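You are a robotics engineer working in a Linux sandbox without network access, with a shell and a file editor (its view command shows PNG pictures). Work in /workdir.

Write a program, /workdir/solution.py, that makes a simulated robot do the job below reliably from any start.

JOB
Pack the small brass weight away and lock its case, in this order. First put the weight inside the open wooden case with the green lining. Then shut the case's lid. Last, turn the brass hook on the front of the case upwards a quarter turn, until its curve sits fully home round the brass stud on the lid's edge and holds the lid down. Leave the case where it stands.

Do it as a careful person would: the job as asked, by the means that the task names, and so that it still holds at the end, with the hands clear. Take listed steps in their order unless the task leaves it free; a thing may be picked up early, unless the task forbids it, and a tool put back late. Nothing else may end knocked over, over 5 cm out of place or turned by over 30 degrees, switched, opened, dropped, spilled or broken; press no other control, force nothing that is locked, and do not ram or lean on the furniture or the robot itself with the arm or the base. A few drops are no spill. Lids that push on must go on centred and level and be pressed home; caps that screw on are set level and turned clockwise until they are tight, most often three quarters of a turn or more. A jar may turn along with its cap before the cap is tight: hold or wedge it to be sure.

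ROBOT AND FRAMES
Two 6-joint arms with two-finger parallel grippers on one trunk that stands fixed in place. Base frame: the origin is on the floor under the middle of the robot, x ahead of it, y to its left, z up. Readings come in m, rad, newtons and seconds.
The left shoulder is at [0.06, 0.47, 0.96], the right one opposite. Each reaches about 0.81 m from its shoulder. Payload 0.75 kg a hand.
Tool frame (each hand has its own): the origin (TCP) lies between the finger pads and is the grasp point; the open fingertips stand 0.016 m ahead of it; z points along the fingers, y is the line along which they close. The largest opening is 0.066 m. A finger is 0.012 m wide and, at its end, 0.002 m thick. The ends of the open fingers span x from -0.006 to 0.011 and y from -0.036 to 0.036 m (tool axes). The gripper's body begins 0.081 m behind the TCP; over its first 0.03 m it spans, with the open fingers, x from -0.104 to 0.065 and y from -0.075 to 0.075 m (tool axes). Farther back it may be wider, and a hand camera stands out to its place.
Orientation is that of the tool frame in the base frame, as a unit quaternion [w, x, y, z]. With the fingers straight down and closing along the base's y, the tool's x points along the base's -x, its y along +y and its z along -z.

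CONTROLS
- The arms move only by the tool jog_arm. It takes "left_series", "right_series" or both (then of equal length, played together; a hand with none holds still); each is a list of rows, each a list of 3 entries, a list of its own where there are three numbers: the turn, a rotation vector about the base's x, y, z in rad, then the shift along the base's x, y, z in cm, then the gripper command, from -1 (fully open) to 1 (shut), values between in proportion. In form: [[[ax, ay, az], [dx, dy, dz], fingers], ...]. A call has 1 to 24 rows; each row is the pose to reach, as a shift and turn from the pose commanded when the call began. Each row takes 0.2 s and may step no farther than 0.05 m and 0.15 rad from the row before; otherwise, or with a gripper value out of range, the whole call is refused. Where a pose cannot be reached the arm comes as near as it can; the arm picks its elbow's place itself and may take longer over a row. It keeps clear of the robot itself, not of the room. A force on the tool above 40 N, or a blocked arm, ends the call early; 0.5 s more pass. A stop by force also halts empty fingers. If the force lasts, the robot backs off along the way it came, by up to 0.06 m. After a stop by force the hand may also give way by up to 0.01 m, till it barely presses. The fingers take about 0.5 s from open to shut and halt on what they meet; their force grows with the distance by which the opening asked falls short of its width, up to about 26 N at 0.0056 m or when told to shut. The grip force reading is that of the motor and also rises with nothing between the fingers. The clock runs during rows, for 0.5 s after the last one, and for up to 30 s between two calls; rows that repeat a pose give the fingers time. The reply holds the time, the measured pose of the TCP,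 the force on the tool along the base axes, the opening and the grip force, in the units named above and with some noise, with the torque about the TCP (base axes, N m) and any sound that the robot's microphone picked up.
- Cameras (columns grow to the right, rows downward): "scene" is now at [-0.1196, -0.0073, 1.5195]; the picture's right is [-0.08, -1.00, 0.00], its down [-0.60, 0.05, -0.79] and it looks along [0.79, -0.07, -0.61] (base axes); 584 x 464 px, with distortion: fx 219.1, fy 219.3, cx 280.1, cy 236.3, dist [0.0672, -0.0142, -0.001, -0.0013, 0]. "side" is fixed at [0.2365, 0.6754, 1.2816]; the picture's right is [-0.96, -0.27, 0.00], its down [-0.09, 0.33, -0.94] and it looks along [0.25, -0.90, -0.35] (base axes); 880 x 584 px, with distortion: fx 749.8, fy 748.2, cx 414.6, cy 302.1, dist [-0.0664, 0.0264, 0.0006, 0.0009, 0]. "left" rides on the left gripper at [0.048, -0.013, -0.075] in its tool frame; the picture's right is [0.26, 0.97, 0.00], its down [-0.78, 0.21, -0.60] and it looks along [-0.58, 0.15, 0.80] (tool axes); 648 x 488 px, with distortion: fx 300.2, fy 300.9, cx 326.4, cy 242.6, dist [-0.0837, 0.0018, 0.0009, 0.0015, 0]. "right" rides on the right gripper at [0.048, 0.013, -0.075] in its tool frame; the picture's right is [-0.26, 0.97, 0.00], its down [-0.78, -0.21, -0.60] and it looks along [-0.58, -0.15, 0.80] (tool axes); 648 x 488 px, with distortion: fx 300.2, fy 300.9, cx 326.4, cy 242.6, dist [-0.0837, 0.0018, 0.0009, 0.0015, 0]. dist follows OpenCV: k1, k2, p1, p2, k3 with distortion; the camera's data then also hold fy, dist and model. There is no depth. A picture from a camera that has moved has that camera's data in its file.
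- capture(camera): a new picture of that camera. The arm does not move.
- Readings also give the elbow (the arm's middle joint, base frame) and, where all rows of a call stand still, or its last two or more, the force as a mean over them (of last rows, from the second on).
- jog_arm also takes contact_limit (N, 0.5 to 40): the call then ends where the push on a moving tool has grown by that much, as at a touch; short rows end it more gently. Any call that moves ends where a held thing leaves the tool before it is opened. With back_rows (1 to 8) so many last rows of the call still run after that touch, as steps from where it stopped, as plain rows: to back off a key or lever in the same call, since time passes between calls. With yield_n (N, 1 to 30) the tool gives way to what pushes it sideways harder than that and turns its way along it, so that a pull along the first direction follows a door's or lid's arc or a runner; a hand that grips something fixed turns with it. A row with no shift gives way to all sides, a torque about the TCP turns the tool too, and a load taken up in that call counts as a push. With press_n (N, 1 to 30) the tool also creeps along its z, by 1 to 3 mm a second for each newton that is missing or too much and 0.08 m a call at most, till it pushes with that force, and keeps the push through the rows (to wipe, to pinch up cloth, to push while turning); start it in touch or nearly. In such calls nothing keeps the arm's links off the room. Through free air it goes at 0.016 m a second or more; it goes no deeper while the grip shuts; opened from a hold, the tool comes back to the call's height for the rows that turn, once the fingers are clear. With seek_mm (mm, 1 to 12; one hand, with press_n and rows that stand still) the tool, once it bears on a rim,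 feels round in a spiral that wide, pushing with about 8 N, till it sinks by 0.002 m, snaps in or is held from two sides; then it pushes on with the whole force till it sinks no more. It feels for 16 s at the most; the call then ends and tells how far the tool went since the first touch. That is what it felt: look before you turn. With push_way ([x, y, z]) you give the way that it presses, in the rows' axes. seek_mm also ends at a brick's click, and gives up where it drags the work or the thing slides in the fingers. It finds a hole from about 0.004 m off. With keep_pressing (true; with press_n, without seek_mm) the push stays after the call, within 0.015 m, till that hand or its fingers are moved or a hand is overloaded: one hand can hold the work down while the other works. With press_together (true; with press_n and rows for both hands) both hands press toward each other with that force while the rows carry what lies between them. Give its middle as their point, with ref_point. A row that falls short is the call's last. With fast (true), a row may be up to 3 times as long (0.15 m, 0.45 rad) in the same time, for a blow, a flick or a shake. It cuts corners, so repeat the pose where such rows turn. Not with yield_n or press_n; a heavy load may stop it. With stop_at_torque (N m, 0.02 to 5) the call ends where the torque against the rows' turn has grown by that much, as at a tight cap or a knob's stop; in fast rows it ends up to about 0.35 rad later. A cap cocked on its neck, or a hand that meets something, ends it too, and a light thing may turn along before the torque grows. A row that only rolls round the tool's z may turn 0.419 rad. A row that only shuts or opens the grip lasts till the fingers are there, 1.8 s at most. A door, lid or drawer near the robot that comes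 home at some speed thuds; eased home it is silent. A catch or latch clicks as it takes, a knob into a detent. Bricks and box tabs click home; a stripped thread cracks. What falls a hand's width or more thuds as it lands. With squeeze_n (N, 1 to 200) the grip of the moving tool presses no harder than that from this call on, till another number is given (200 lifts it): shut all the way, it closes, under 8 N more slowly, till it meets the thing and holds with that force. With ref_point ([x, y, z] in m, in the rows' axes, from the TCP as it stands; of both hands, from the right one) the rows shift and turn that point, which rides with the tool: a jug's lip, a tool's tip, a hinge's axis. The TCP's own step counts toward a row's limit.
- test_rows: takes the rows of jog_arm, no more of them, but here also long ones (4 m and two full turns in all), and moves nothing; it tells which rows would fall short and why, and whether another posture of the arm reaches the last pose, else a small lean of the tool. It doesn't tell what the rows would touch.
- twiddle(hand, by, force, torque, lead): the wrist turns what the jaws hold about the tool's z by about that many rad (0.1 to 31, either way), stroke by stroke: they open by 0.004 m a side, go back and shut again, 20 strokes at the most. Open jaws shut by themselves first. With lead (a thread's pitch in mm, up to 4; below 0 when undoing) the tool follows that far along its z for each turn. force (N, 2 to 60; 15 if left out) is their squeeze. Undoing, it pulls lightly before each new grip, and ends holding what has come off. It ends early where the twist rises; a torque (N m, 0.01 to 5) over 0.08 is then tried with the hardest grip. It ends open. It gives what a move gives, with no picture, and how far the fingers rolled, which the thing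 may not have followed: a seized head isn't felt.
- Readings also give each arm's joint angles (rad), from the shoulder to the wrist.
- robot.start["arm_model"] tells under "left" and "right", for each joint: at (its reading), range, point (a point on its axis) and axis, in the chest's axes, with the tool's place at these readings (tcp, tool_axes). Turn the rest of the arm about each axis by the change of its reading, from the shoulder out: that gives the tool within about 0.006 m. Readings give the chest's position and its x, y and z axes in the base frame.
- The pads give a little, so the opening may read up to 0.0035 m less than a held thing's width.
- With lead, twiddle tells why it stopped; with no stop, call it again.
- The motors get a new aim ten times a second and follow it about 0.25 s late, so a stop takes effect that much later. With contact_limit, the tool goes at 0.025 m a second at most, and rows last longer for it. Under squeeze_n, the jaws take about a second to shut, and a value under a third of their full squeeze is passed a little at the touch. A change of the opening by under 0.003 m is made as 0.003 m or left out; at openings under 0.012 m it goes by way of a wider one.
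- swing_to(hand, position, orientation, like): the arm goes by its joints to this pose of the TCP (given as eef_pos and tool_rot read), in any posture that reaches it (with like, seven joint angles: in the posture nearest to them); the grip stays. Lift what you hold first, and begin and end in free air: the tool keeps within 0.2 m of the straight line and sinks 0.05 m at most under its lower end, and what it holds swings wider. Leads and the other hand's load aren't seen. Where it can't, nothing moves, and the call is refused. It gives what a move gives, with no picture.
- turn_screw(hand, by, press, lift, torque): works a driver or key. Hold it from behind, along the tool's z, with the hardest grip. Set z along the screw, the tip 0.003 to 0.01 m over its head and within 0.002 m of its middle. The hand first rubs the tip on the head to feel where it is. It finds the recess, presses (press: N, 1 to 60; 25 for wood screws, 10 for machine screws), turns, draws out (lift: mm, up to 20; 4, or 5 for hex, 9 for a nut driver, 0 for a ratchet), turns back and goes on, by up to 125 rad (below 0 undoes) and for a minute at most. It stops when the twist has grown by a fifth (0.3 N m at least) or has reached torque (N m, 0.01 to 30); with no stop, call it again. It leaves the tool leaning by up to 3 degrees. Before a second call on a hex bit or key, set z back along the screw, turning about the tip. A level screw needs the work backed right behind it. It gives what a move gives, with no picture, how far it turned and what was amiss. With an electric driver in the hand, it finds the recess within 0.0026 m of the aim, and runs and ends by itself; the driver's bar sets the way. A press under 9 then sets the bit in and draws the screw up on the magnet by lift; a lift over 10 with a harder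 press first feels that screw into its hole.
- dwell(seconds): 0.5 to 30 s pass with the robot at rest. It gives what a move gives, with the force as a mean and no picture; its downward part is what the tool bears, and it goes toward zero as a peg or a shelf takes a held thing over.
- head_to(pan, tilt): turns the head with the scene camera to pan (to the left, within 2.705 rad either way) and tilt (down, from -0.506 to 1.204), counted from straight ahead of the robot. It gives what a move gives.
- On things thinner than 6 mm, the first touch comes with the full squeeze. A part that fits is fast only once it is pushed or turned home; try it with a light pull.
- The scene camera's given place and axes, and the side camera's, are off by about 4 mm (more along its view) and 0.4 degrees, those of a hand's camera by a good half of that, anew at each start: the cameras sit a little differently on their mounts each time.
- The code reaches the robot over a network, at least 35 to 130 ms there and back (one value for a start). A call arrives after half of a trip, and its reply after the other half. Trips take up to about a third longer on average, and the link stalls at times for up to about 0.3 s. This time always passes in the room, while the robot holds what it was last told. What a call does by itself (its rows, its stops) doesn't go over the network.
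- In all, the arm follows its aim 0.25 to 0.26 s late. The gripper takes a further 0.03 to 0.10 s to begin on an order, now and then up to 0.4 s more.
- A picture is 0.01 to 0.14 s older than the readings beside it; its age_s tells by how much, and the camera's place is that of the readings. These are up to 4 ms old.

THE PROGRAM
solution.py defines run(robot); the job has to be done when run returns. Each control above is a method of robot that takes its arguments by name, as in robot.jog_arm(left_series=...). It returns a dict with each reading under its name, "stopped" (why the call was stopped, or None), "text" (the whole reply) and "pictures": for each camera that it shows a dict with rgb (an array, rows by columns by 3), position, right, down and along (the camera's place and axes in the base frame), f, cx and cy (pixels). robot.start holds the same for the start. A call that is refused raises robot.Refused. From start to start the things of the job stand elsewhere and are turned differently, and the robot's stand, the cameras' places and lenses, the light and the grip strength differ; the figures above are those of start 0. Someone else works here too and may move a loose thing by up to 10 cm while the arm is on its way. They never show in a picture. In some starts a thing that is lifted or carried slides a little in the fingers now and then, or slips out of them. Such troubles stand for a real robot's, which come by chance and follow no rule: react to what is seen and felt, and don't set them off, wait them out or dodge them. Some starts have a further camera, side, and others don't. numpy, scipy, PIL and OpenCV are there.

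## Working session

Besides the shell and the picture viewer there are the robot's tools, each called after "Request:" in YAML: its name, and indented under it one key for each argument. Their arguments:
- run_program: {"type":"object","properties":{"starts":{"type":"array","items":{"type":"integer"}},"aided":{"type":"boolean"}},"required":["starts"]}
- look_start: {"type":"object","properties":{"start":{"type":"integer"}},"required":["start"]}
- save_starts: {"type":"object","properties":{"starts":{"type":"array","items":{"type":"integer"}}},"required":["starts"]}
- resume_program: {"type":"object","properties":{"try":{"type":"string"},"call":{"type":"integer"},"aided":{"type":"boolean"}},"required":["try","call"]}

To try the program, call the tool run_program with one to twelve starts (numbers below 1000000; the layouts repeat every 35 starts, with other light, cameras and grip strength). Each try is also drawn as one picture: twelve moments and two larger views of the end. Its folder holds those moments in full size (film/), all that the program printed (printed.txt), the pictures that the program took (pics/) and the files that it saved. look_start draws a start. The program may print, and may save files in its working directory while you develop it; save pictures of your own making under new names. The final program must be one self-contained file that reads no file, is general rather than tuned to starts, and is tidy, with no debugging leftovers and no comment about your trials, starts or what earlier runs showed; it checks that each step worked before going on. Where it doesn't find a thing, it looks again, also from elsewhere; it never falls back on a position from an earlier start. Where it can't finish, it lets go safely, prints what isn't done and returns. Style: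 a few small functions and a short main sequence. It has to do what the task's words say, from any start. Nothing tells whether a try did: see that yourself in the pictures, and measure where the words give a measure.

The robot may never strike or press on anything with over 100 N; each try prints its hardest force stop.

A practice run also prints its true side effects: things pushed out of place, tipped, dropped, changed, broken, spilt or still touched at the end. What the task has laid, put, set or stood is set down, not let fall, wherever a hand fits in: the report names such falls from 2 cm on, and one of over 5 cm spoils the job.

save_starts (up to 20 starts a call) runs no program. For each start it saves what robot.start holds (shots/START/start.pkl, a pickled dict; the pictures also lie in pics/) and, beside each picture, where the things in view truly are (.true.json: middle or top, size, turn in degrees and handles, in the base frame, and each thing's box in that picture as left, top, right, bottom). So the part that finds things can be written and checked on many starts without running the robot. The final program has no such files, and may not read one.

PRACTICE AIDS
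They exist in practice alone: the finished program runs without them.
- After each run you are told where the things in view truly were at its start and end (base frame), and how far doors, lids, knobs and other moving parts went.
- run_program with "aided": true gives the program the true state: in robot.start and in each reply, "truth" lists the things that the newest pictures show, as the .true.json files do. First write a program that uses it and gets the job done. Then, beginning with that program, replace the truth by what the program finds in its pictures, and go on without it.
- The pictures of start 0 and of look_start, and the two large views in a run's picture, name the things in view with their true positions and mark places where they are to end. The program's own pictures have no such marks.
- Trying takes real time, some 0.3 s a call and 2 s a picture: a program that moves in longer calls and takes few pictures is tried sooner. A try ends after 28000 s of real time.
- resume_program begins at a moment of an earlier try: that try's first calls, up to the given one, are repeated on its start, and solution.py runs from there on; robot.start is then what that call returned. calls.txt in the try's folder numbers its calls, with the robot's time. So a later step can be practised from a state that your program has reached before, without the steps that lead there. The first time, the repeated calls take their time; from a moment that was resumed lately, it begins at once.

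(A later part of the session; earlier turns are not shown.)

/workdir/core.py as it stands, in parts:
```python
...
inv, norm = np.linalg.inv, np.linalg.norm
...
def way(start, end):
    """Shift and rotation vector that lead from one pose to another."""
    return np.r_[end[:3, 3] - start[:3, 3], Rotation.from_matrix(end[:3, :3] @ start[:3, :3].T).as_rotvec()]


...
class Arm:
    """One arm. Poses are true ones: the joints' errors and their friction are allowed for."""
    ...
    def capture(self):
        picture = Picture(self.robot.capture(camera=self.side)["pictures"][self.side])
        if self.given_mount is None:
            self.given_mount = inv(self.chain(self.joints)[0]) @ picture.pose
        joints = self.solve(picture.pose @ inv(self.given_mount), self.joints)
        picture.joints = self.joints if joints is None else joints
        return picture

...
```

```bash
cd /workdir && cat job.py && cat exp.py && cat t3.py && cat lay.py
```

```text
from core import *


# ---------------------------------------------------------------- looking

# Poses in front of the case for the left hand (the right one mirrors them): place in mm, heading, tilt.
VIEWS = [((-240, 110, 240), -10, 0), ((-160, 60, 130), -15, 25), ((-100, 50, 90), -15, 40)]
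SPARE_VIEWS = [((-120, 90, 90), -35, 35), ((-80, 30, 95), -10, 45)]
WIDER_VIEWS = [((-240, 230, 240), 0, 0), ((-300, 0, 240), -20, -10), ((-110, 20, 200), -10, 5)]


def rest_pose(arm):
    return frame((0.25, 0.3 * arm.sign, 1.1), pointing(-20 * arm.sign, 0))


def find_case(robot, belief, lids):
    """Match the case in the head camera's picture, turning the head until it is seen."""
    belief.loosen([0, 1, 3], 0.3)
    for head in (None, (0, 0.8), (0.35, 0.7), (-0.35, 0.7)):
        if head:
            robot.head_to(pan=head[0], tilt=head[1])
        picture = Picture(robot.capture(camera="scene")["pictures"]["scene"])
        for lid in lids:
            belief.expect_lid(lid)
            if belief.fit(picture, "scene", lambda error: picture.pose @ nudge(error), search=200):
                return
    raise Trouble("the case is not to be seen")


def view(arm, place, heading, tilt, **options):
    """Look from a pose in front of the case, or from as near to it as is safe."""
    pose = arm.belief.case @ frame(np.multiply(place, (MM, arm.sign * MM, MM)), pointing(arm.sign * heading, tilt))
    inwards = unit((rest_pose(arm) - pose)[:3, 3] * (1, 1, 0))
    shift = min(np.arange(0, 0.16, 0.03), key=lambda s: arm.hazard([frame(s * inwards) @ pose], OPEN) + s)
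    arm.travel(frame(shift * inwards) @ pose, 0.02)
    return arm.look(**options)


def study_case(arm):
    """Look at the case from far to near, which also shows the errors of the arm and of its camera."""
    pictures = []
    for place in VIEWS + SPARE_VIEWS:
        if place in VIEWS or not (arm.gauged and pictures[-1].matched):
            found = any(picture.matched for picture in pictures)
            pictures.append(view(arm, *place, search=0 if found else 80, gauge=place not in VIEWS[:2]))
    if sum(picture.matched for picture in pictures) < 2:
        raise Trouble(f"the {arm.side} hand does not see the case where it should be")
    return pictures


def in_case(belief, point):
    return np.all(np.abs(carry(inv(belief.case), point)[:2]) < (0.047, 0.092))


def weight_place(picture, belief, pixel):
    """Where the weight's middle is if it shows at this pixel: on the lining, on the counter, or nowhere."""
    to_case = inv(belief.case) @ picture.camera
    eye, ray = to_case[:3, 3], to_case[:3, :3] @ picture.ray(pixel)
    for floor in (LINING, 0):
        point = eye + ray * (floor + WEIGHT_RADIUS - eye[2]) / min(ray[2], -1e-3)
        centre = carry(belief.case, point)
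        free = cast(belief.lid, eye, [point - eye])[0] > 0.97
        if free and in_case(belief, centre) == (floor > 0) and norm(point) < 0.45 and point[0] < 0.3:
            return centre
    return None


def spot_weight(picture, belief):
    """The pose of the brass blob most like the weight, upright or lying, or None."""
    to_camera = inv(picture.camera)
    case, lid = to_camera @ belief.case, to_camera @ belief.case @ lid_pose(belief.lid)
    fittings = [carry(case, corners(*box)) for box in FITTINGS] + [carry(lid, corners(*LID_FITTINGS))]
    evidence = picture.brassiness() * (1 - picture.silhouette(fittings))
    blobs = cv2.morphologyEx(np.uint8(evidence > 0), cv2.MORPH_OPEN, np.ones((2, 2)))
    _, _, sizes, pixels = cv2.connectedComponentsWithStats(cv2.morphologyEx(blobs, cv2.MORPH_CLOSE, np.ones((5, 5))))
    found = []
    for area, pixel in zip(sizes[1:, cv2.CC_STAT_AREA], pixels[1:]):
        centre = weight_place(picture, belief, pixel) if area > 25 else None
        if centre is None:
            continue
        radius = picture.focal[0] * WEIGHT_RADIUS / carry(to_camera, centre)[2]
        if not 1.2 < area / radius ** 2 < 9:
            continue
        for bonus, rotation in [(0.1, np.eye(3))] + [(0, turn("z", a) @ turn("y", 90)) for a in range(0, 360, 20)]:
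            mask = picture.silhouette([carry(to_camera @ frame(centre, rotation), part) for part in WEIGHT])
            shift, score = best_shift(evidence, mask, int(radius) + 2)
            place = weight_place(picture, belief, pixel + shift)
            if place is not None and score > 0.3:
                found.append((score * mask.sum() / max(mask.sum(), area) + bonus, frame(place, rotation)))
    belief.scores = sorted(round(f[0], 2) for f in found)[-3:]
    return max(found, key=lambda item: item[0])[1] if found else None


def find_weight(arms, pictures):
    """The weight's pose from the pictures at hand, or else from further ones."""
    belief = arms[0].belief
    for arm, place in [(None, None)] * len(pictures) + list(itertools.product(arms, WIDER_VIEWS)):
        if arm:
            withdraw(arm.other)
        weight = spot_weight(view(arm, *place) if arm else pictures.pop(0), belief)
        if weight is not None:
            belief.leftmost = max(belief.leftmost, weight[1, 3])
            return weight
    raise Trouble("the weight is not to be seen")


def hook_angle(picture, belief):
    """How far the hook is turned up, in degrees."""
    pivot = inv(picture.camera) @ belief.case @ frame(HOOK_PIVOT)
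    evidence, angles = picture.brassiness(), np.arange(-4, 95, 2)
    masks = (picture.silhouette([carry(pivot, STUD)] + [carry(pivot, part @ turn("x", a)) for part in HOOK])
             for a in angles)
    scores = [best_shift(evidence, mask, 6)[1] for mask in masks]
    belief.scores = max(scores)
    if max(scores) < 0.2:
        raise Trouble("the hook is not to be seen")
    return angles[np.argmax(scores)]


def confirm_case(arm):
    """A picture that shows the case where it is believed to be, give or take a nudge."""
    arm.belief.loosen([0, 1, 3], [0.001, 0.001, 0.01])
    picture = arm.look()
    if not picture.matched:
        raise Trouble("the case is not as expected")
    return picture


def withdraw(arm):
    if norm(way(arm.pose, rest_pose(arm))[:3]) > 0.04:
        arm.travel(rest_pose(arm), 0.03)


def safest(options, cost):
    """The cheapest of the options, provided that it is safe enough."""
    costs = [cost(*option) for option in options]
    if min(costs) > 6:
        raise Trouble("there is no safe way")
    print('cost', round(min(costs), 2))
    return options[np.argmin(costs)]


# ---------------------------------------------------------------- the weight

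JAWS = 0.032
CARRY_HEIGHT = 0.068


def grasp_pose(centre, heading, tilt):
    return holding(FINGERTIPS, centre - (0, 0, 0.002), pointing(heading, tilt))


def carry_poses(belief, start, spot, heading, tilt):
    """Low poses that take the weight from `start` round the lid to above a spot of the lining, and down."""
    start = carry(inv(belief.case), start)
    corner = (min(start[0], spot[0]), start[1])
    places = [(*start[:2], CARRY_HEIGHT), (*corner, CARRY_HEIGHT), (*spot, CARRY_HEIGHT),
              (*spot, LINING + WEIGHT_RADIUS)]
    return [grasp_pose(carry(belief.case, place), heading[i > 1], tilt) for i, place in enumerate(places)]


def plan_transfer(arms, weight):
    """The arm, the tilt, the headings at the weight and in the case, and the spot to set it on."""
    belief, centre, axis = arms[0].belief, weight[:3, 3], weight[:3, 2]
    plans = []
    for arm, tilt in itertools.product(arms, (20, 30, 40, 50)):
        def pick_cost(heading):
            pose = grasp_pose(centre, heading, tilt)
            poses = [pose, drawn_back(pose, 0.06), frame((0, 0, 0.06)) @ pose]
            return arm.hazard(poses, JAWS) + 3 * (axis @ pose[:3, 1]) ** 2 + abs(heading - arm.bearing(centre)) / 2000

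        def place_cost(heading, spot):
            poses = carry_poses(belief, centre, spot, (first, heading), tilt)
            return arm.hazard(between(*poses[1:3], 0.06) + poses[3:], JAWS) + 2 * norm(spot) + abs(heading - first) / 2000

        first = min(arm.bearing(centre) + np.arange(-60, 61, 15), key=pick_cost)
        options = itertools.product(arm.bearing(belief.case[:3, 3]) + np.arange(-30, 46, 15) * arm.sign,
                                    itertools.product((-0.018, 0, 0.015), np.array([0, 0.03, 0.055]) * arm.sign))
        if pick_cost(first) < 6:
            last, spot = min(options, key=lambda option: place_cost(*option))
            plans.append((pick_cost(first) + place_cost(last, spot) + abs(tilt - 30) / 200, arm, tilt, (first, last), spot))
    return safest(plans or [(np.inf,)], lambda cost, *_: cost)[1:]


def holds_weight(arm):
    return arm.opening == 0 and 0.008 < arm.width < 0.023


def pick_weight(arms, weight):
    """Close in on the weight, looking all the way, and grip it. Returns where it stood and the plan."""
    for _ in range(4):
        arm, tilt, headings, spot = plan_transfer(arms, weight)
        print('plan', arm.side, tilt, np.round(headings), spot)
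        withdraw(arm.other)
        arm.grip(JAWS)
        arm.travel(drawn_back(grasp_pose(weight[:3, 3], headings[0], tilt), 0.07))
        for distance in (0.03, 0):
            planned, weight = weight, spot_weight(arm.look(), arm.belief)
            if weight is None:
                raise Trouble("the weight is gone from its place")
            print('weight', weight[:3, 3] * 1e3, weight[:3, 2], arm.belief.scores)
            if norm(way(planned, weight)[:3]) > 0.02:
                break
            arm.move(drawn_back(grasp_pose(weight[:3, 3], headings[0], tilt), distance), 0.0015, stride=0.008)
        else:
            arm.grip(0)
            if not holds_weight(arm):
                raise Trouble("the fingers missed the weight")
            return arm, weight[:3, 3], spot, headings, tilt
    raise Trouble("the weight does not stay in its place")


def set_down(arm, pose):
    """Lower the weight until it stands, let go and rise."""
    arm.move(frame((0, 0, 0.008)) @ pose, 0.003, stride=0.01)
    arm.move(pose, stride=0.004)
    arm.shove((0, 0, -0.004))
    arm.grip(JAWS)
    arm.move(frame((0, 0, 0.06)) @ pose, 0.008, stride=0.01)


def pack_weight(arms):
    belief = arms[0].belief
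    weight = find_weight(arms, study_case(arms[0]))
    if in_case(belief, weight[:3, 3]):
        return
    withdraw(arms[0])
    study_case(arms[1])
    arm, start, *plan = pick_weight(arms, weight)
    poses = carry_poses(belief, start, *plan)
    arm.move(poses[0], 0.004)
    arm.follow(between(*poses[:2]) + between(*poses[1:3]))
    confirm_case(arm)
    poses = carry_poses(belief, start, *plan)
    arm.move(poses[2], 0.004)
    if not holds_weight(arm):
        raise Trouble("the weight slipped")
    set_down(arm, poses[3])
    weight = spot_weight(arm.look(), belief)
    print('placed', None if weight is None else carry(inv(belief.case), weight[:3, 3]) * 1e3, belief.scores)
    if weight is None or not in_case(belief, weight[:3, 3]):
        raise Trouble("the weight is not seen in the case")


# ---------------------------------------------------------------- the lid

def straddle(arm, start, end, lid, overlap=0.014):
    """The pose with the lid's side edge between the open fingers, the hand turning from `start` to `end`."""
    rotation = nudge(way(frame(rotation=start), frame(rotation=end)) * (100 - lid) / 89)[:3, :3] @ start
    under, over = np.array([(0.005, -arm.sign * OPEN / 2, 0.016), (0.005, arm.sign * OPEN / 2, 0.016)]) \
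        @ rotation.T @ turn("y", lid)
    inner = max(arm.sign * under[1], arm.sign * over[1])
    place = (-0.087 - (under[0] + over[0]) / 2, arm.sign * (0.1 - overlap - inner), -0.011 - under[2])
    return arm.belief.case @ frame(carry(lid_pose(lid), place), rotation)


def plan_lid(arms):
    """The arm, and the hand's axes when the lid is open and when it is shut."""
    def cost(arm, start, end, lids=(100, 75, 50, 30, 11)):
        return sum(arm.hazard([straddle(arm, start, end, lid)], OPEN, lid) for lid in lids) / 2

    options = []
    for arm in arms:
        starts = [pointing(-arm.sign * heading, tilt, arm.sign * roll)
                  for heading, tilt, roll in itertools.product((40, 50, 60, 70, 80), (45, 60, 75, 88), (0, -20))]
        ends = [pointing(-arm.sign * heading, tilt, arm.sign * 85)
                for heading, tilt in itertools.product((30, 45, 60, 75), (35, 45, 55))]
        starts.sort(key=lambda start: cost(arm, start, start, [100]))
        ends.sort(key=lambda end: cost(arm, end, end, [11]))
        options += itertools.product([arm], starts[:8], ends[:5])
    return safest(options, cost)


def shut_lid(arms):
    belief = arms[0].belief
    if belief.lid < 30:
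        return
    arm, start, end = plan_lid(arms)
    print('lid', arm.side, start[:, 2], end[:, 2])
    withdraw(arm.other)
    arm.grip(OPEN)
    if not view(arm, *VIEWS[1]).matched:
        raise Trouble("the case is not as expected")
    lid = min(belief.lid, 100)
    arm.travel(frame(belief.case[:3, 0] * -0.01) @ straddle(arm, start, end, lid, -0.045), 0.005)
    arm.look()
    arm.move(straddle(arm, start, end, lid, -0.012), 0.003)
    arm.move(straddle(arm, start, end, lid), 0.003, stride=0.01)
    arm.follow([straddle(arm, start, end, angle) for angle in np.linspace(lid, 20, 20)[1:]])
    arm.move(straddle(arm, start, end, 11), stride=0.005)
    arm.follow([straddle(arm, start, end, 11, overlap) for overlap in np.arange(0.012, -0.02, -0.002)])
    belief.expect_lid(0)
    arm.move(drawn_back(arm.pose, 0.04), 0.01)


# ---------------------------------------------------------------- the hook

SHOVEL = np.array([0, OPEN / 2, 0.016])  # the corner of the lower finger's pad that lifts the hook
SWEEP = [(26, -16), (27, -6), (27, 4), (24, 12), (18, 17), (11, 18), (6, 18)]  # mm right of and above the pivot
HOLDING_JAWS = 0.05


def shovel_pose(belief, heading, out, right, up):
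    """The hand on its side, with the lower fingertip that many millimetres from the hook's pivot."""
    out += 10 * np.sin(np.radians(max(heading, 0)))
    return belief.case @ holding(SHOVEL, HOOK_PIVOT + np.array([-out, -right, up]) * MM, pointing(heading, 62, -90))


def press_pose(belief, spot, heading, tilt, above=0.0):
    return belief.case @ holding(FINGERTIPS, np.array([*spot, 0.059 + above]), pointing(heading, tilt))


def plan_hook(arms):
    """The arm that turns the hook and its heading, and how the other one bears on the lid."""
    belief = arms[0].belief
    plans = []
    for arm in arms:
        def sweep(heading):
            return [shovel_pose(belief, heading, 4, *place) for place in SWEEP[::3]]

        def sweep_cost(heading):
            return arm.hazard(sweep(heading), OPEN) + (heading / 40) ** 2

        def press_cost(spot, turned, tilt):
            tips = np.abs(spot) + HOLDING_JAWS / 2 * np.abs(turn("z", turned)[:2, 1])
            if np.any(tips > (0.046, 0.09)):
                return np.inf
            leverage = max(0.17 / (0.1 - spot[1]), 0.11 / (0.065 - spot[0]))
            poses = [press_pose(belief, spot, turned, tilt, above) for above in (0.008, 0.05)]
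            return arm.other.hazard(poses, HOLDING_JAWS, extra=boxes) + 0.15 * leverage + tilt / 1000

        heading = min((-20, -10, 0, 10, 18), key=sweep_cost)
        if sweep_cost(heading) < 6:
            boxes = [box for pose in sweep(heading)[::2] for box in hand_boxes(pose, OPEN)]
            options = itertools.product(itertools.product((-0.025, -0.005, 0.015), np.arange(-0.06, 0.07, 0.03)),
                                        np.arange(20, 81, 15) * arm.sign, (30, 45, 58))
            press = min(options, key=lambda option: press_cost(*option))
            plans.append((sweep_cost(heading) + press_cost(*press), arm, heading, press))
    return safest(plans or [(np.inf,)], lambda cost, *_: cost)[1:]


def bear_down(arm, press):
    """Press the lid home and keep the case from tipping or sliding."""
    arm.grip(HOLDING_JAWS)
    arm.travel(press_pose(arm.belief, *press, above=0.05))
    arm.move(press_pose(arm.belief, *press, above=0.004), 0.003, stride=0.008)
    for _ in range(9):
        if arm.force[2] > 24 or norm(arm.force) > 32:
            break
        arm.shove((0, 0, -0.008))
    print('press', arm.force, carry(inv(arm.belief.case) @ arm.pose, FINGERTIPS) * 1e3)


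def sweep_hook(arm, heading):
    """Slide the fingertip under the hook's bar and take it round until it is home."""
    belief = arm.belief
    arm.move(shovel_pose(belief, heading, 14, *SWEEP[0]), tip=SHOVEL)
    confirm_case(arm)
    arm.move(shovel_pose(belief, heading, 9, *SWEEP[0]), 0.0015, SHOVEL)
    arm.move(shovel_pose(belief, heading, -1.5, *SWEEP[0]), 0.0015, SHOVEL, 0.004)
    for place in SWEEP[1:]:
        pose = shovel_pose(belief, heading, -1.5, *place)
        arm.follow(between(arm.pose, pose, 0.004), SHOVEL, shoulder_play=0.1)
        print('sweep', place, (carry(inv(belief.case) @ arm.pose, SHOVEL) - HOOK_PIVOT) * 1e3 * (-1, -1, 1), arm.force)
    arm.move(shovel_pose(belief, heading, 15, 16, 18), 0.005, SHOVEL, 0.008)


def turn_hook(arms):
    belief = arms[0].belief
    arm, heading, press = plan_hook(arms)
    print('hook', arm.side, heading, press)
    withdraw(arm.other)
    arm.grip(OPEN)
    arm.travel(shovel_pose(belief, heading, 45, 20, 5))
    confirm_case(arm)
    bear_down(arm.other, press)
    for _ in range(3):
        angle = hook_angle(confirm_case(arm), belief)
        print('angle', angle, belief.scores, belief.lid)
        if angle >= 88:
            break
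        sweep_hook(arm, heading)
        arm.move(shovel_pose(belief, heading, 35, 15, 5), 0.005)
    arm.other.move(press_pose(belief, *press, above=0.05), 0.01)
    withdraw(arm.other)
    angle = hook_angle(confirm_case(arm), belief)
    print('angle', angle, belief.scores, belief.lid)
    withdraw(arm)


def run(robot):
    belief = Belief((0.5, 0, 0.85))
    arms = [Arm(robot, side, belief) for side in ("left", "right")]
    arms[0].other, arms[1].other = arms[::-1]
    for arm in arms:
        arm.move(rest_pose(arm), 0.03, stride=0.03)
    find_case(robot, belief, [100])
    pack_weight(arms)
    shut_lid(arms)
    turn_hook(arms)
"dev helpers"
from core import *
import pickle
np.set_printoptions(precision=1,suppress=True,linewidth=170)
def truth(robot,cam='side',say=True):
    r=robot.capture(camera=cam); T={t['name']:t for t in r.get('truth',[])}
    g=lambda n,k:T.get(n,{}).get(k)
    if say: print('   TRUE lid',g('weight case lid','now'),'hook',g('weight case hook','now'),'case',g('weight case','centre'),g('weight case','yaw'),g('weight case','tilt'),'w',g('20 gram weight','centre'),g('20 gram weight','tilt'))
    return T
def setup(robot):
    B=Belief([.5,0,.85]); A={h:Arm(robot,h,B) for h in ('left','right')}
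    for h,sg in (('left',1),('right',-1)): A[h].move(frame([.25,.3*sg,1.1],pointing(-20*sg,0)),.02,.03)
    p=Picture(robot.capture(camera='scene')['pictures']['scene']); print('scene',B.fit(p,'scene',lambda e:p.pose@nudge(e),200),B.state[:4]*1e3)
    return B,A['left'],A['right']
def calib(A,views=(((-160,60,120),25,-15),((-100,50,90),40,-15),((-120,90,90),35,-35))):
    sg=1 if A.side=='left' else -1
    for i,(p,t,h) in enumerate(views):
        A.travel(A.belief.case@frame(np.array(p)*[1,sg,1]*MM,pointing(h*sg,t)),.015)
        pic=A.capture(); g=A.gauge_mount(pic); A.look(0 if i else 80,pic); print('view',g,pic.matched,A.belief.state[:5]*1e3)
def where(A,target=None):
    P=inv(A.belief.case)@A.pose
    print(A.side,'at',P[:3,3]*1e3,'' if target is None else way(target,A.pose)[:3]*1e3,'F',A.force,'w',round(A.width*1e3,1))
class Logged:
    "records calls"
    def __init__(s,robot): s._r=robot; s.start=robot.start; s.Refused=robot.Refused; s.log=[]; s.notes=[]
    def __getattr__(s,name):
        def call(**k):
            r=getattr(s._r,name)(**k); s.log.append((name,k,r)); return r
        return call
def logged(f):
    def run(robot):
        r=Logged(robot)
        try: f(r)
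        finally: pickle.dump((r.start,r.log,r.notes),open('log.pkl','wb'))
    return run
_send=Arm.send
def send(self,aims,**k):
    q0=self.joints.copy(); r=_send(self,aims,**k)
    if hasattr(self.robot,'notes'): self.robot.notes.append(('send',len(self.robot.log),self.side,q0,np.array(aims),self.joints.copy(),self.belief.state.copy(),self.pose))
    return r
Arm.send=send
def restore(robot,run,call):
    "belief and arms as they were after that call"
    st,log,notes=pickle.load(open(f'/workdir/runs/{run}/log.pkl','rb'))
    class F: start=st
    B=Belief([.5,0,.85]); A={h:Arm(F,h,B) for h in ('left','right')}
    class Fake:
        start=st
    first={'left':True,'right':True}
    for i,(name,k,r) in enumerate(log[:call]):
        if name=='jog_arm':
            side=list(k)[0].split('_')[0]; A[side].read(r); A[side].opening=(1-list(k.values())[0][-1][2])*OPEN/2
            n=[n for n in notes if n[0]=='send' and n[1]==i+1][0]; A[side].slack=np.clip(n[4][-1]-n[5],-STICTION,STICTION); state=n[6]
        elif name=='capture' and k['camera'] in A:
            a=A[k['camera']]; a.robot=Fake; Fake.capture=lambda camera,r=r:r; p=a.capture(); a.gauge_mount(p); B.state[4]=state[4]; a.look(80*first[a.side],p); first[a.side]=False
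        elif name=='capture' and k['camera']=='scene':
            p=Picture(r['pictures']['scene']); B.fit(p,'scene',lambda e:p.pose@nudge(e),200)
    for a in A.values(): a.robot=robot
    return B,A['left'],A['right']
from job import *
from lay import layout
import pickle,time,sys
from multiprocessing import Pool
np.set_printoptions(precision=2,suppress=True,linewidth=170)
import job,io,contextlib
class R: pass
def one(s):
    r=R(); r.start=pickle.load(open(f'shots/{s}/start.pkl','rb')); C,yaw,w,m=layout(s)
    B=Belief(C[:3,3]); B.state[3]=np.radians(yaw); arms=[Arm(r,h,B) for h in ('left','right')]; arms[0].other,arms[1].other=arms[::-1]
    B.leftmost=w[1]; out=io.StringIO(); t=time.time()
    with contextlib.redirect_stdout(out):
        try:
            a,tilt,h,spot=plan_transfer(arms,frame(w+[0,0,.007])); print(a.side[0],tilt,np.round(h),np.array(spot)*1e3,'|')
            a,st,en=plan_lid(arms); f=lambda z:(round(np.degrees(np.arctan2(z[1],z[0]))),round(np.degrees(np.arccos(-z[2])))); print(a.side[0],f(st[:,2]),round(st[2,1],1),f(en[:,2]),'el',round(a.posture(straddle(a,st,en,100))[2],2),'|')
            B.expect_lid(0); a,h,p=plan_hook(arms); print(a.side[0],h,np.array(p[0])*1e3,p[1],p[2],'el',round(a.posture(shovel_pose(B,h,0,10,18))[2],2),round(a.other.posture(press_pose(B,*p))[2],2))
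        except Trouble as e: print(e)
    return f'{s} '+out.getvalue().replace('\n',' ').replace('cost ','')+f' {time.time()-t:.0f}s'
if __name__=='__main__':
    for l in Pool().map(one,range(35)): print(l)
from core import *
import json,glob,pickle
def layout(s):
    T={}
    for f in glob.glob(f'/workdir/shots/{s}/pics/*.true.json'):
        for t in json.load(open(f))['things']: T[t['name']]=t
    c=T['weight case']; 
    ax=T['weight case lid']['axis']; yaw=np.degrees(np.arctan2(-ax[0],ax[1]))
    C=frame(np.array(c['centre'])-[0,0,.022],turn('z',yaw))
    w=np.array(T['20 gram weight']['centre'])-[0,0,.010] if '20 gram weight' in T else None
    m=np.array(T['travelling microscope screw drum']['pivot']) if 'travelling microscope screw drum' in T else None
    return C,yaw,w,m
if __name__=='__main__':
    np.set_printoptions(precision=0,suppress=True,linewidth=170)
    SH={'l':np.array([.06,.47,.96]),'r':np.array([.06,-.47,.96])}
    for s in range(35):
        C,yaw,w,m=layout(s)
        L=C@lid_pose(100)
        f=lambda p,h:int(1000*norm(p-SH[h]))
        tab=carry(L,[-.114,0,.005]); hk=carry(C,[-.058,-.07,.026])
        print(s,C[:2,3]*1e3,round(yaw),'tab',f(tab,'l'),f(tab,'r'),'corner',f(carry(L,[-.1,.1,.014]),'l'),f(carry(L,[-.1,-.1,.014]),'r'),'hook',f(hk,'l'),f(hk,'r'),'w',None if w is None else carry(inv(C),w)[:2]*1e3,f(w,'l'),f(w,'r'),'m',None if m is None else carry(inv(C),m)[:2]*1e3)
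```

```bash
cd /workdir && sed -n 212,262p core.py; python3 lay.py; cat rd.py m.py
```

```text
        x, y = np.moveaxis(points[..., :2] / np.maximum(points[..., 2:], 0.002), -1, 0)
        k1, k2, p1, p2, k3 = self.dist
        r = np.minimum(x * x + y * y, 3.5)
        gain = 1 + k1 * r + k2 * r ** 2 + k3 * r ** 3
        bent = [x * gain + 2 * p1 * x * y + p2 * (r + 2 * x * x), y * gain + 2 * p2 * x * y + p1 * (r + 2 * y * y)]
        return np.stack(bent, -1) * self.focal + self.centre

    def ray(self, pixel):
        flat = (np.array([[pixel]], float) - self.centre) / self.focal
        return np.append(cv2.undistortPoints(flat, np.eye(3), self.dist)[0, 0], 1)

    def silhouette(self, bodies):
        """A mask of convex bodies given by points in the camera's axes."""
        mask = np.zeros_like(self.hidden)
        for points in bodies:
            spots = self.pixels(points[points[:, 2] > 0.005])
            if len(spots):
                cv2.fillConvexPoly(mask, cv2.convexHull(np.round(spots).astype(np.int32)), 1)
        return mask

    def warmth(self):
        return self.rgb @ (0.7, 0.3, -1.0)

    def woodiness(self):
        """1 on light brown wood, -1 on grey and on red, 0 where hidden."""
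        r, g, b = np.moveaxis(self.rgb, -1, 0)
        wood = (r - b > 0.25 * r + 5) & (g - b > 0.35 * (r - b)) & (r > 1.1 * g)
        return np.where(self.hidden, 0, 2.0 * wood - 1).astype(np.float32)

    def brassiness(self):
        """1 on brass, -1 on wood and on grey, 0 where hidden."""
        r, g, b = np.moveaxis(self.rgb, -1, 0)
        warm, yellow = (r - b) / (r + g + b + 20) - 0.1, (g - b) / np.maximum(r - b, 1) - 0.6
        return np.where(self.hidden, 0, np.clip(np.minimum(warm, yellow) / 0.04, -1, 1)).astype(np.float32)

    def edges(self, image, spots, normals, reach):
        """Along each normal, the offset of the steepest rise of `image`, and its weight (nan: not in view)."""
        steps = np.arange(-reach - 3, reach + 3.1, 0.5)
        where = np.moveaxis(spots[:, None] + steps[:, None] * normals[:, None], -1, 0)[::-1]
        covered = map_coordinates(self.hidden, where, order=0, cval=1) > 0
        profile = np.where(covered, np.nan, map_coordinates(image, where, order=1))
        blur = 2 + reach / 8
        rise = np.nan_to_num(2.5 * blur * gaussian_filter1d(profile, blur, order=1, truncate=3), nan=-1)
        best = np.clip(np.argmax(rise * (1 - 0.5 * (steps / steps[-1]) ** 2), axis=1), 1, len(steps) - 2)
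        before, peak, after = (rise[np.arange(len(spots)), best + i] for i in (-1, 0, 1))
        offsets = steps[best] + np.clip((before - after) / np.minimum(before - 2 * peak + after, -1e-6), -2, 2) / 4
        clear = (peak > 6) & (before > 0) & (after > 0) & (np.abs(offsets) <= reach)
        return offsets, np.where(covered[:, len(steps) // 2], np.nan, clear * np.minimum(peak / 30, 1))


def adjust(project, goals, normals, weights, scale, state, prior, information):
0 [550.  50.] 0 tab 709 772 corner 659 713 hook 658 629 w [-84. 101.] 527 750 m [ 10. 318.]
1 [550. 100.] 0 tab 680 807 corner 636 744 hook 622 666 w [ 41. 142.] 588 894 m [ 10. 318.]
2 [508.  -4.] 12 tab 699 714 corner 626 674 hook 691 565 w [-40. 178.] 496 742 m [125. 354.]
3 [600. -75.] 4 tab 822 739 corner 759 701 hook 792 589 w [-93. 272.] 523 794 m [ -9. 445.]
4 [570.  44.] -9 tab 735 774 corner 700 705 hook 661 638 w [-181.   35.] 507 677 m [-54. 269.]
5 [486. -33.] 7 tab 706 676 corner 635 630 hook 697 528 w [-76. 112.] 535 643 m [119. 338.]
6 [560.  -1.] 6 tab 742 752 corner 679 707 hook 713 603 w [-80. 201.] 498 778 m [ 41. 367.]
7 [566.  93.] -11 tab 705 802 corner 678 727 hook 621 672 w [-145.  112.] 466 807 m [-68. 318.]
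8 [ 501. -113.] 6 tab 776 637 corner 701 601 hook 770 488 w [-40. 225.] 534 696 m [106. 422.]
9 [494. -97.] -12 tab 777 625 corner 726 561 hook 726 488 w [-83. 139.] 573 658 m [-18. 420.]
10 [ 624. -118.] -5 tab 877 731 corner 825 686 hook 826 582 w [-188.   88.] 628 606 m [-89. 279.]
11 [476. -26.] 0 tab 702 667 corner 640 609 hook 674 524 w [-89. 107.] 519 650 m [ 84. 344.]
12 [478. -34.] 9 tab 700 670 corner 625 627 hook 696 522 w [ 12. 152.] 548 722 m [145. 384.]
13 [547. 146.] -7 tab 658 830 corner 630 755 hook 577 700 w [-129.   87.] 444 814 m [-20. 272.]
14 [550.  50.] 0 tab 709 772 corner 659 713 hook 658 629 w [-61. 135.] 526 790 m [ 10. 318.]
15 [596.  24.] 14 tab 748 801 corner 679 769 hook 730 651 w [-134.   74.] 573 667 m [ 51. 342.]
16 [489.  -9.] -7 tab 706 680 corner 657 612 hook 656 545 w [-50. 147.] 527 739 m [ 71. 390.]
17 [550.  50.] 0 tab 709 772 corner 659 713 hook 658 629 w [-122.   79.] 513 711 m [ 10. 318.]
18 [491. -70.] -5 tab 749 646 corner 690 588 hook 713 504 w [-55. 216.] 518 742 m [ 34. 442.]
19 [446.  92.] -14 tab 611 715 corner 579 629 hook 539 602 w [114. 138.] 605 860 m [ 44. 295.]
20 [557. -33.] -6 tab 771 719 corner 722 661 hook 717 577 w [-104.   64.] 596 658 m [-27. 300.]
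21 [565.  30.] 10 tab 724 778 corner 660 736 hook 698 629 w [-90.  85.] 557 705 m [ 44. 285.]
22 [585.  82.] -3 tab 722 816 corner 683 752 hook 654 676 w [-148.   80.] 497 754 m [-45. 334.]
23 [467.  51.] 12 tab 631 725 corner 560 676 hook 624 578 w [157. 121.] 608 865 m [168. 339.]
24 [550. 100.] 0 tab 680 807 corner 636 744 hook 622 666 w [-79.  97.] 505 791 m [ 10. 318.]
25 [527. -40.] -10 tab 757 687 corner 712 620 hook 698 550 w [-145.  142.] 502 699 m [-41. 407.]
26 [522. -21.] 1 tab 731 706 corner 671 653 hook 698 560 w [-89.  60.] 581 638 m [ 45. 338.]
27 [ 602. -100.] -6 tab 849 720 corner 798 671 hook 797 573 w [-228.  114.] 553 611 m [-68. 262.]
28 [468. -47.] -9 tab 720 638 corner 667 571 hook 675 504 w [-63. 143.] 529 690 m [ 29. 424.]
29 [550.  50.] 0 tab 709 772 corner 659 713 hook 658 629 w [-86.  29.] 572 690 m [ 10. 318.]
30 [440. -47.] 13 tab 678 637 corner 595 597 hook 693 488 w [  8. 225.] 461 734 m [213. 376.]
31 [599. 131.] -10 tab 712 852 corner 691 777 hook 620 722 w [-192.   78.] 443 807 m [-90. 275.]
32 [517.  99.] -9 tab 660 774 corner 626 698 hook 587 645 w [-97.  21.] 507 713 m [  2. 272.]
33 [584. -36.] -2 tab 790 743 corner 737 692 hook 742 596 w [-127.  101.] 576 680 m [-33. 303.]
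34 [582. -74.] -12 tab 822 711 corner 780 649 hook 755 570 w [-127.   35.] 639 620 m [-93. 330.]
from exp import *
import sys
st,log,notes=pickle.load(open(sys.argv[1]+'/log.pkl','rb'))
a=int(sys.argv[2]) if len(sys.argv)>2 else 0; b=int(sys.argv[3]) if len(sys.argv)>3 else 9999
for n in notes:
    if n[0]=='send' and a<=n[1]<=b:
        _,i,side,q0,aims,q,state,pose=n; r=log[i-1][2]; C=frame(state[:3],turn('z',np.degrees(state[3])))
        print(i,side[0],len(aims),'%.1f'%r['time'],'q',np.round(np.degrees(q)).astype(int),'lag',np.round((aims[-1]-q)*1e3).astype(int),'at',(inv(C)@pose)[:3,3]*1e3,'F',np.round(r[side+'_wrist_force']).astype(int),r['stopped'] or '')
import sys,cv2,numpy as np
# usage: m.py out cols width files...
out,cols,w=sys.argv[1],int(sys.argv[2]),int(sys.argv[3]); ims=[]
for f in sys.argv[4:]:
    im=cv2.imread(f)
    if 'left' in f.split('/')[-1] or 'right' in f.split('/')[-1]: im=im[::-1,::-1]
    im=cv2.resize(im,(w,int(w*.753)),interpolation=cv2.INTER_AREA if w<im.shape[1] else cv2.INTER_CUBIC)
    cv2.putText(im,'/'.join(f.split('/')[-3:]).replace('pics/','').replace('.png',''),(5,15),0,0.45,(0,255,255),1); ims.append(im)
while len(ims)%cols: ims.append(ims[0]*0)
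cv2.imwrite(out,np.vstack([np.hstack(ims[i:i+cols]) for i in range(0,len(ims),cols)]))
```

View /workdir/start0/pics/000_scene.png

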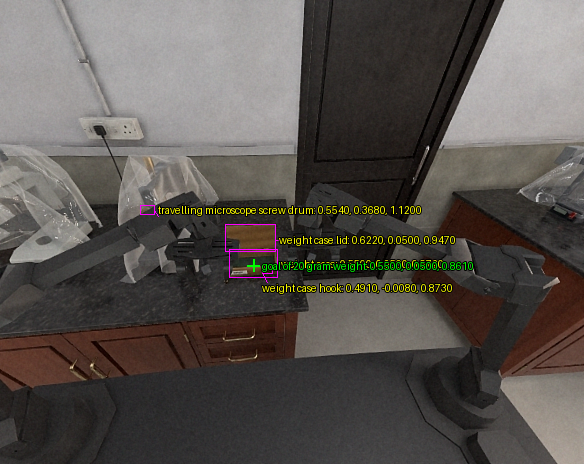

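View /workdir/start0/pics/000_side.png

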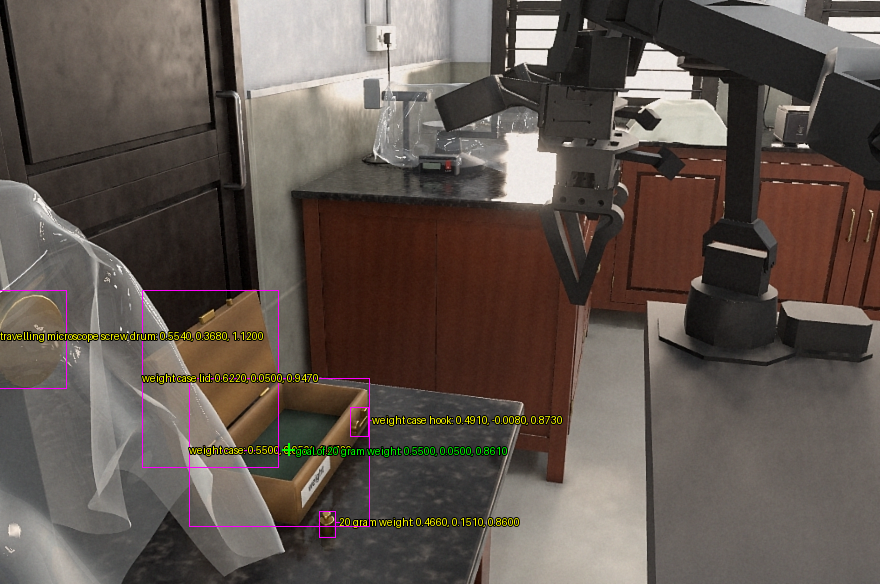

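```bash
cd /workdir && sed -n 283,318p core.py; cat solution.py; ls runs runs/*|head -60
```

```text
    _, score, _, place = cv2.minMaxLoc(scores)
    return np.array(place) - reach, score / mask.sum()


# ---------------------------------------------------------------- belief

class Belief:
    """A Kalman filter over the case (x, y, z, yaw, lid), the head camera's error and the joints' errors."""

    PARTS = {"scene": slice(5, 11), "left": slice(11, 17), "right": slice(17, 23)}

    def __init__(self, rough_place):
        joints = [0.025, 0.015, 0.015, 0.07, 0.035, 0.04]
        self.state = np.r_[rough_place, 0, np.radians(100), np.zeros(18)]
        self.spread = np.diag(np.r_[0.3, 0.3, 0.01, 0.3, 0.02, 0.004, 0.004, 0.006, [0.007] * 3, joints, joints] ** 2)
        self.leftmost = -1

    @property
    def case(self):
        return frame(self.state[:3], turn("z", np.degrees(self.state[3])))

    @property
    def lid(self):
        return np.degrees(self.state[4])

    def obstacles(self, lid=None):
        """Boxes to keep off: the case, its hook, the counter, and the covered things to the left of the work."""
        case, height = self.case, self.state[2]
        on_top = case @ lid_pose(self.lid if lid is None else lid)
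        boxes = [(on_top if on_lid else case, low - MM, high + MM) for low, high, _, on_lid in LOOKS[:6]]
        boxes += [(on_top, *LID_FITTINGS), (case, (-2, -2, -1), (2, 2, 0)),
                  (case, HOOK_PIVOT - (0.007, 0.034, 0.01), HOOK_PIVOT + 0.006)]
        left = max(carry(case, (0.055, 0.1, 0))[1], self.leftmost)
        return boxes + [(np.eye(4), (0.43, left + 0.07, 0), (2, 2, height + 0.2)),
                        (np.eye(4), (0.48, left + 0.12, 0), (2, 2, height + 0.4))]

import sys; sys.path.insert(0,'/workdir')
from exp import *
@logged
def run(robot):
    B,L,R=restore(robot,'009_start0',50); C=B.case
    RH=pointing(0,62,-90)
    def hook(x,u,v): return C@holding(np.array([0,.033,.016]),HOOK_PIVOT+np.array([-x,-u,v])*MM,RH)
    def look(A,s=0): p=A.look(s); print('look',p.matched,round(B.debug['share'],2),B.state[:5]*1e3)
    def hold(z): return C@holding(np.array([.01,0,.016]),np.array([-5,10,58+z])*MM,pointing(-65,40))
    L.travel(hold(60)@frame([0,0,-.05])); look(L,80); L.move(hold(25)); look(L); C=B.case
    for z in (0,-10,-20,-30):
        L.follow(between(L.pose,hold(z),.006)); where(L,hold(z))
    truth(robot)
    R.move(hook(10,27,-16),.002); look(R); C=B.case
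    R.move(hook(-1,27,-16),.002)
    for th in (0,10,20,30,40,50,60,70,80,90,100):
        t=np.radians(th); r=27
        T=hook(-1,r*np.cos(t)+10*np.sin(t),r*np.sin(t)-10*np.cos(t)); R.follow(between(R.pose,T,.004)); where(R,T); truth(robot); R.capture()
    where(L)
runs:
003_start0
004_start0
005_start0
005_start11
005_start16
006_start0
007_start0
008_start0
009_start0
010_start0
011_start0

runs/003_start0:
calls.txt
film
film.png
log.pkl
pics
printed.txt
solution.py

runs/004_start0:
calls.txt
film
film.png
out.pkl
pics
printed.txt
solution.py

runs/005_start0:
calls.txt
film
film.png
log.pkl
pics
printed.txt
solution.py

runs/005_start11:
calls.txt
film
film.png
log.pkl
pics
printed.txt
solution.py

runs/005_start16:
calls.txt
film
film.png
log.pkl
pics
printed.txt
solution.py

runs/006_start0:
calls.txt
```

```bash
cd /workdir && cat > exp.py <<'EOF'
"dev helpers"
import core
from core import *
import pickle,traceback
np.set_printoptions(precision=1,suppress=True,linewidth=170)
def truth(robot,cam='side',say=True):
    r=robot.capture(camera=cam); T={t['name']:t for t in r.get('truth',[])}
    g=lambda n,k:T.get(n,{}).get(k)
    if say: print('   TRUE lid',g('weight case lid','now'),'hook',g('weight case hook','now'),'case',g('weight case','centre'),g('weight case','yaw'),g('weight case','tilt'),'w',g('20 gram weight','centre'),g('20 gram weight','tilt'))
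    return T
def where(A,target=None):
    P=inv(A.belief.case)@A.pose
    print(A.side,'at',P[:3,3]*1e3,'' if target is None else way(target,A.pose)[:3]*1e3,'F',A.force,'w',round(A.width*1e3,1))
class Logged:
    "records calls"
    def __init__(s,robot): s._r=robot; s.start=robot.start; s.Refused=robot.Refused; s.log=[]; s.notes=[]
    def __getattr__(s,name):
        def call(**k):
            r=getattr(s._r,name)(**k); s.log.append((name,k,r)); return r
        return call
def logged(f):
    def run(robot):
        r=Logged(robot)
        try: f(r)
        finally: pickle.dump((r.start,r.log,r.notes),open('log.pkl','wb'))
    return run
_send=Arm.send
def send(self,aims,**k):
    q0=self.joints.copy()
    try: return _send(self,aims,**k)
    finally:
        if hasattr(self.robot,'notes'): self.robot.notes.append(('send',len(self.robot.log),self.side,q0,np.array(aims),self.joints.copy(),self.belief.state.copy(),self.pose))
Arm.send=send
_look=Arm.look
def look(self,*a,**k):
    p=_look(self,*a,**k)
    if hasattr(self.robot,'notes'):
        self.robot.notes.append(('look',len(self.robot.log),self.side,p.matched,p.camera,self.belief.state.copy(),self.belief.debug,p.hidden,self.mount_error.copy(),self.pose))
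        if not p.matched: print('  nomatch call',len(self.robot.log),round(self.belief.debug['share'],2),round(self.belief.debug['jump']))
    return p
Arm.look=look
EOF
cat > solution.py <<'EOF'
import sys; sys.path.insert(0,'/workdir')
from exp import *
import job
run=logged(job.run)
EOF
```

```text
(no output)
```

Request:
run_program:
  starts: [0]
  aided: true

```text
start 0: the program crashed; ended at 135 s after 69 calls; force stops 0; side effects: weight case lid is still touched; picture: runs/012_start0/film.png
truly, at the start (base frame, m): 20 gram weight middle [0.466, 0.151, 0.86], turned 46.0 degrees; weight case middle [0.55, 0.05, 0.872], turned -90.0 degrees; weight case lid middle [0.622, 0.05, 0.947], turned to 100.0 degrees (shut 0.0, open 100.0); weight case hook middle [0.491, -0.008, 0.873], turned to 90.0 degrees (shut 0.0, open 90.0); travelling microscope screw drum middle [0.554, 0.368, 1.12], turned to 0.0 degrees (shut 0.0, open 3600.0)
truly, at the end (base frame, m): 20 gram weight middle [0.551, 0.082, 0.868], turned 27.0 degrees; weight case middle [0.552, 0.051, 0.872], turned -89.0 degrees; weight case lid middle [0.551, 0.051, 0.902], turned to -0.0 degrees (shut 0.0, open 100.0); weight case hook middle [0.494, -0.008, 0.873], turned to 90.0 degrees (shut 0.0, open 90.0); microscope bench third top drawer middle [0.539, 0.109, 0.678], slid to 0.0 (shut 0.0, open 0.37); travelling microscope screw drum middle [0.554, 0.368, 1.12], turned to 0.0 degrees (shut 0.0, open 3600.0); travelling microscope middle [0.73, 0.42, 1.025], turned -180.0 degrees; travelling microscope cover middle [0.732, 0.393, 1.06], its own corners [[0.981, 0.545, 0.85], [0.512, 0.555, 0.85], [0.509, 0.258, 0.877], [0.967, 0.309, 0.915]], 23% lying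 open; microscope bench third upper drawer middle [0.539, 0.109, 0.517], slid to 0.0 (shut 0.0, open 0.37); travelling microscope carriage middle [0.775, 0.384, 1.14], slid to 0.0 (shut 0.0, open 0.05)
truly, parts that move: weight case lid turns from 0 (shut) to 100 (open) degrees: 100 at the start, -0 to 100 on the way, -0 at the end; weight case hook turns from 0 (shut) to 90 (open) degrees: 90 at the start, 90 to 90 on the way, 90 at the end; travelling microscope screw drum turns from 0 (shut) to 3600 (open) degrees: 0 at the start, 0 to 0 on the way, 0 at the end; microscope bench third top drawer slides from 0 (shut) to 370 (open) mm: 0 at the start, 0 to 0 on the way, 0 at the end; microscope bench third upper drawer slides from 0 (shut) to 370 (open) mm: 0 at the start, 0 to 0 on the way, 0 at the end; travelling microscope carriage slides from 0 (shut) to 50 (open) mm: 0 at the start, 0 to 0 on the way, 0 at the end
cost 1.29
plan left 30 [23.  4.] (0, np.float64(0.03))
weight [465.2 151.6 856.1] [0. 0. 1.] [np.float64(0.66), np.float64(0.67), np.float64(0.86)]
weight [465.5 151.5 856.1] [0. 0. 1.] [np.float64(0.8), np.float64(0.81), np.float64(0.97)]
placed [ 1.7 31.3 14.5] [np.float64(0.47), np.float64(0.54), np.float64(0.73)]
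cost 0.33
lid right [ 0.5  0.9 -0. ] [ 0.5  0.3 -0.8]
  nomatch call 50 0.62 3
cost 1.99
hook right 10 ((-0.005, np.float64(0.03)), np.int64(-65), 30)
press [10.9 -2.9 25.7] [-1.5 23.  61.5]
Traceback (most recent call last):
  File "/workdir/exp.py", line 24, in run
    try: f(r)
         ~^^^
  File "/workdir/job.py", line 400, in run
    turn_hook(arms)
    ~~~~~~~~~^^^^^^
  File "/workdir/job.py", line 378, in turn_hook
    angle = hook_angle(confirm_case(arm), belief)
  File "/workdir/job.py", line 116, in hook_angle
    raise Trouble("the hook is not to be seen")
core.Trouble: the hook is not to be seen
```

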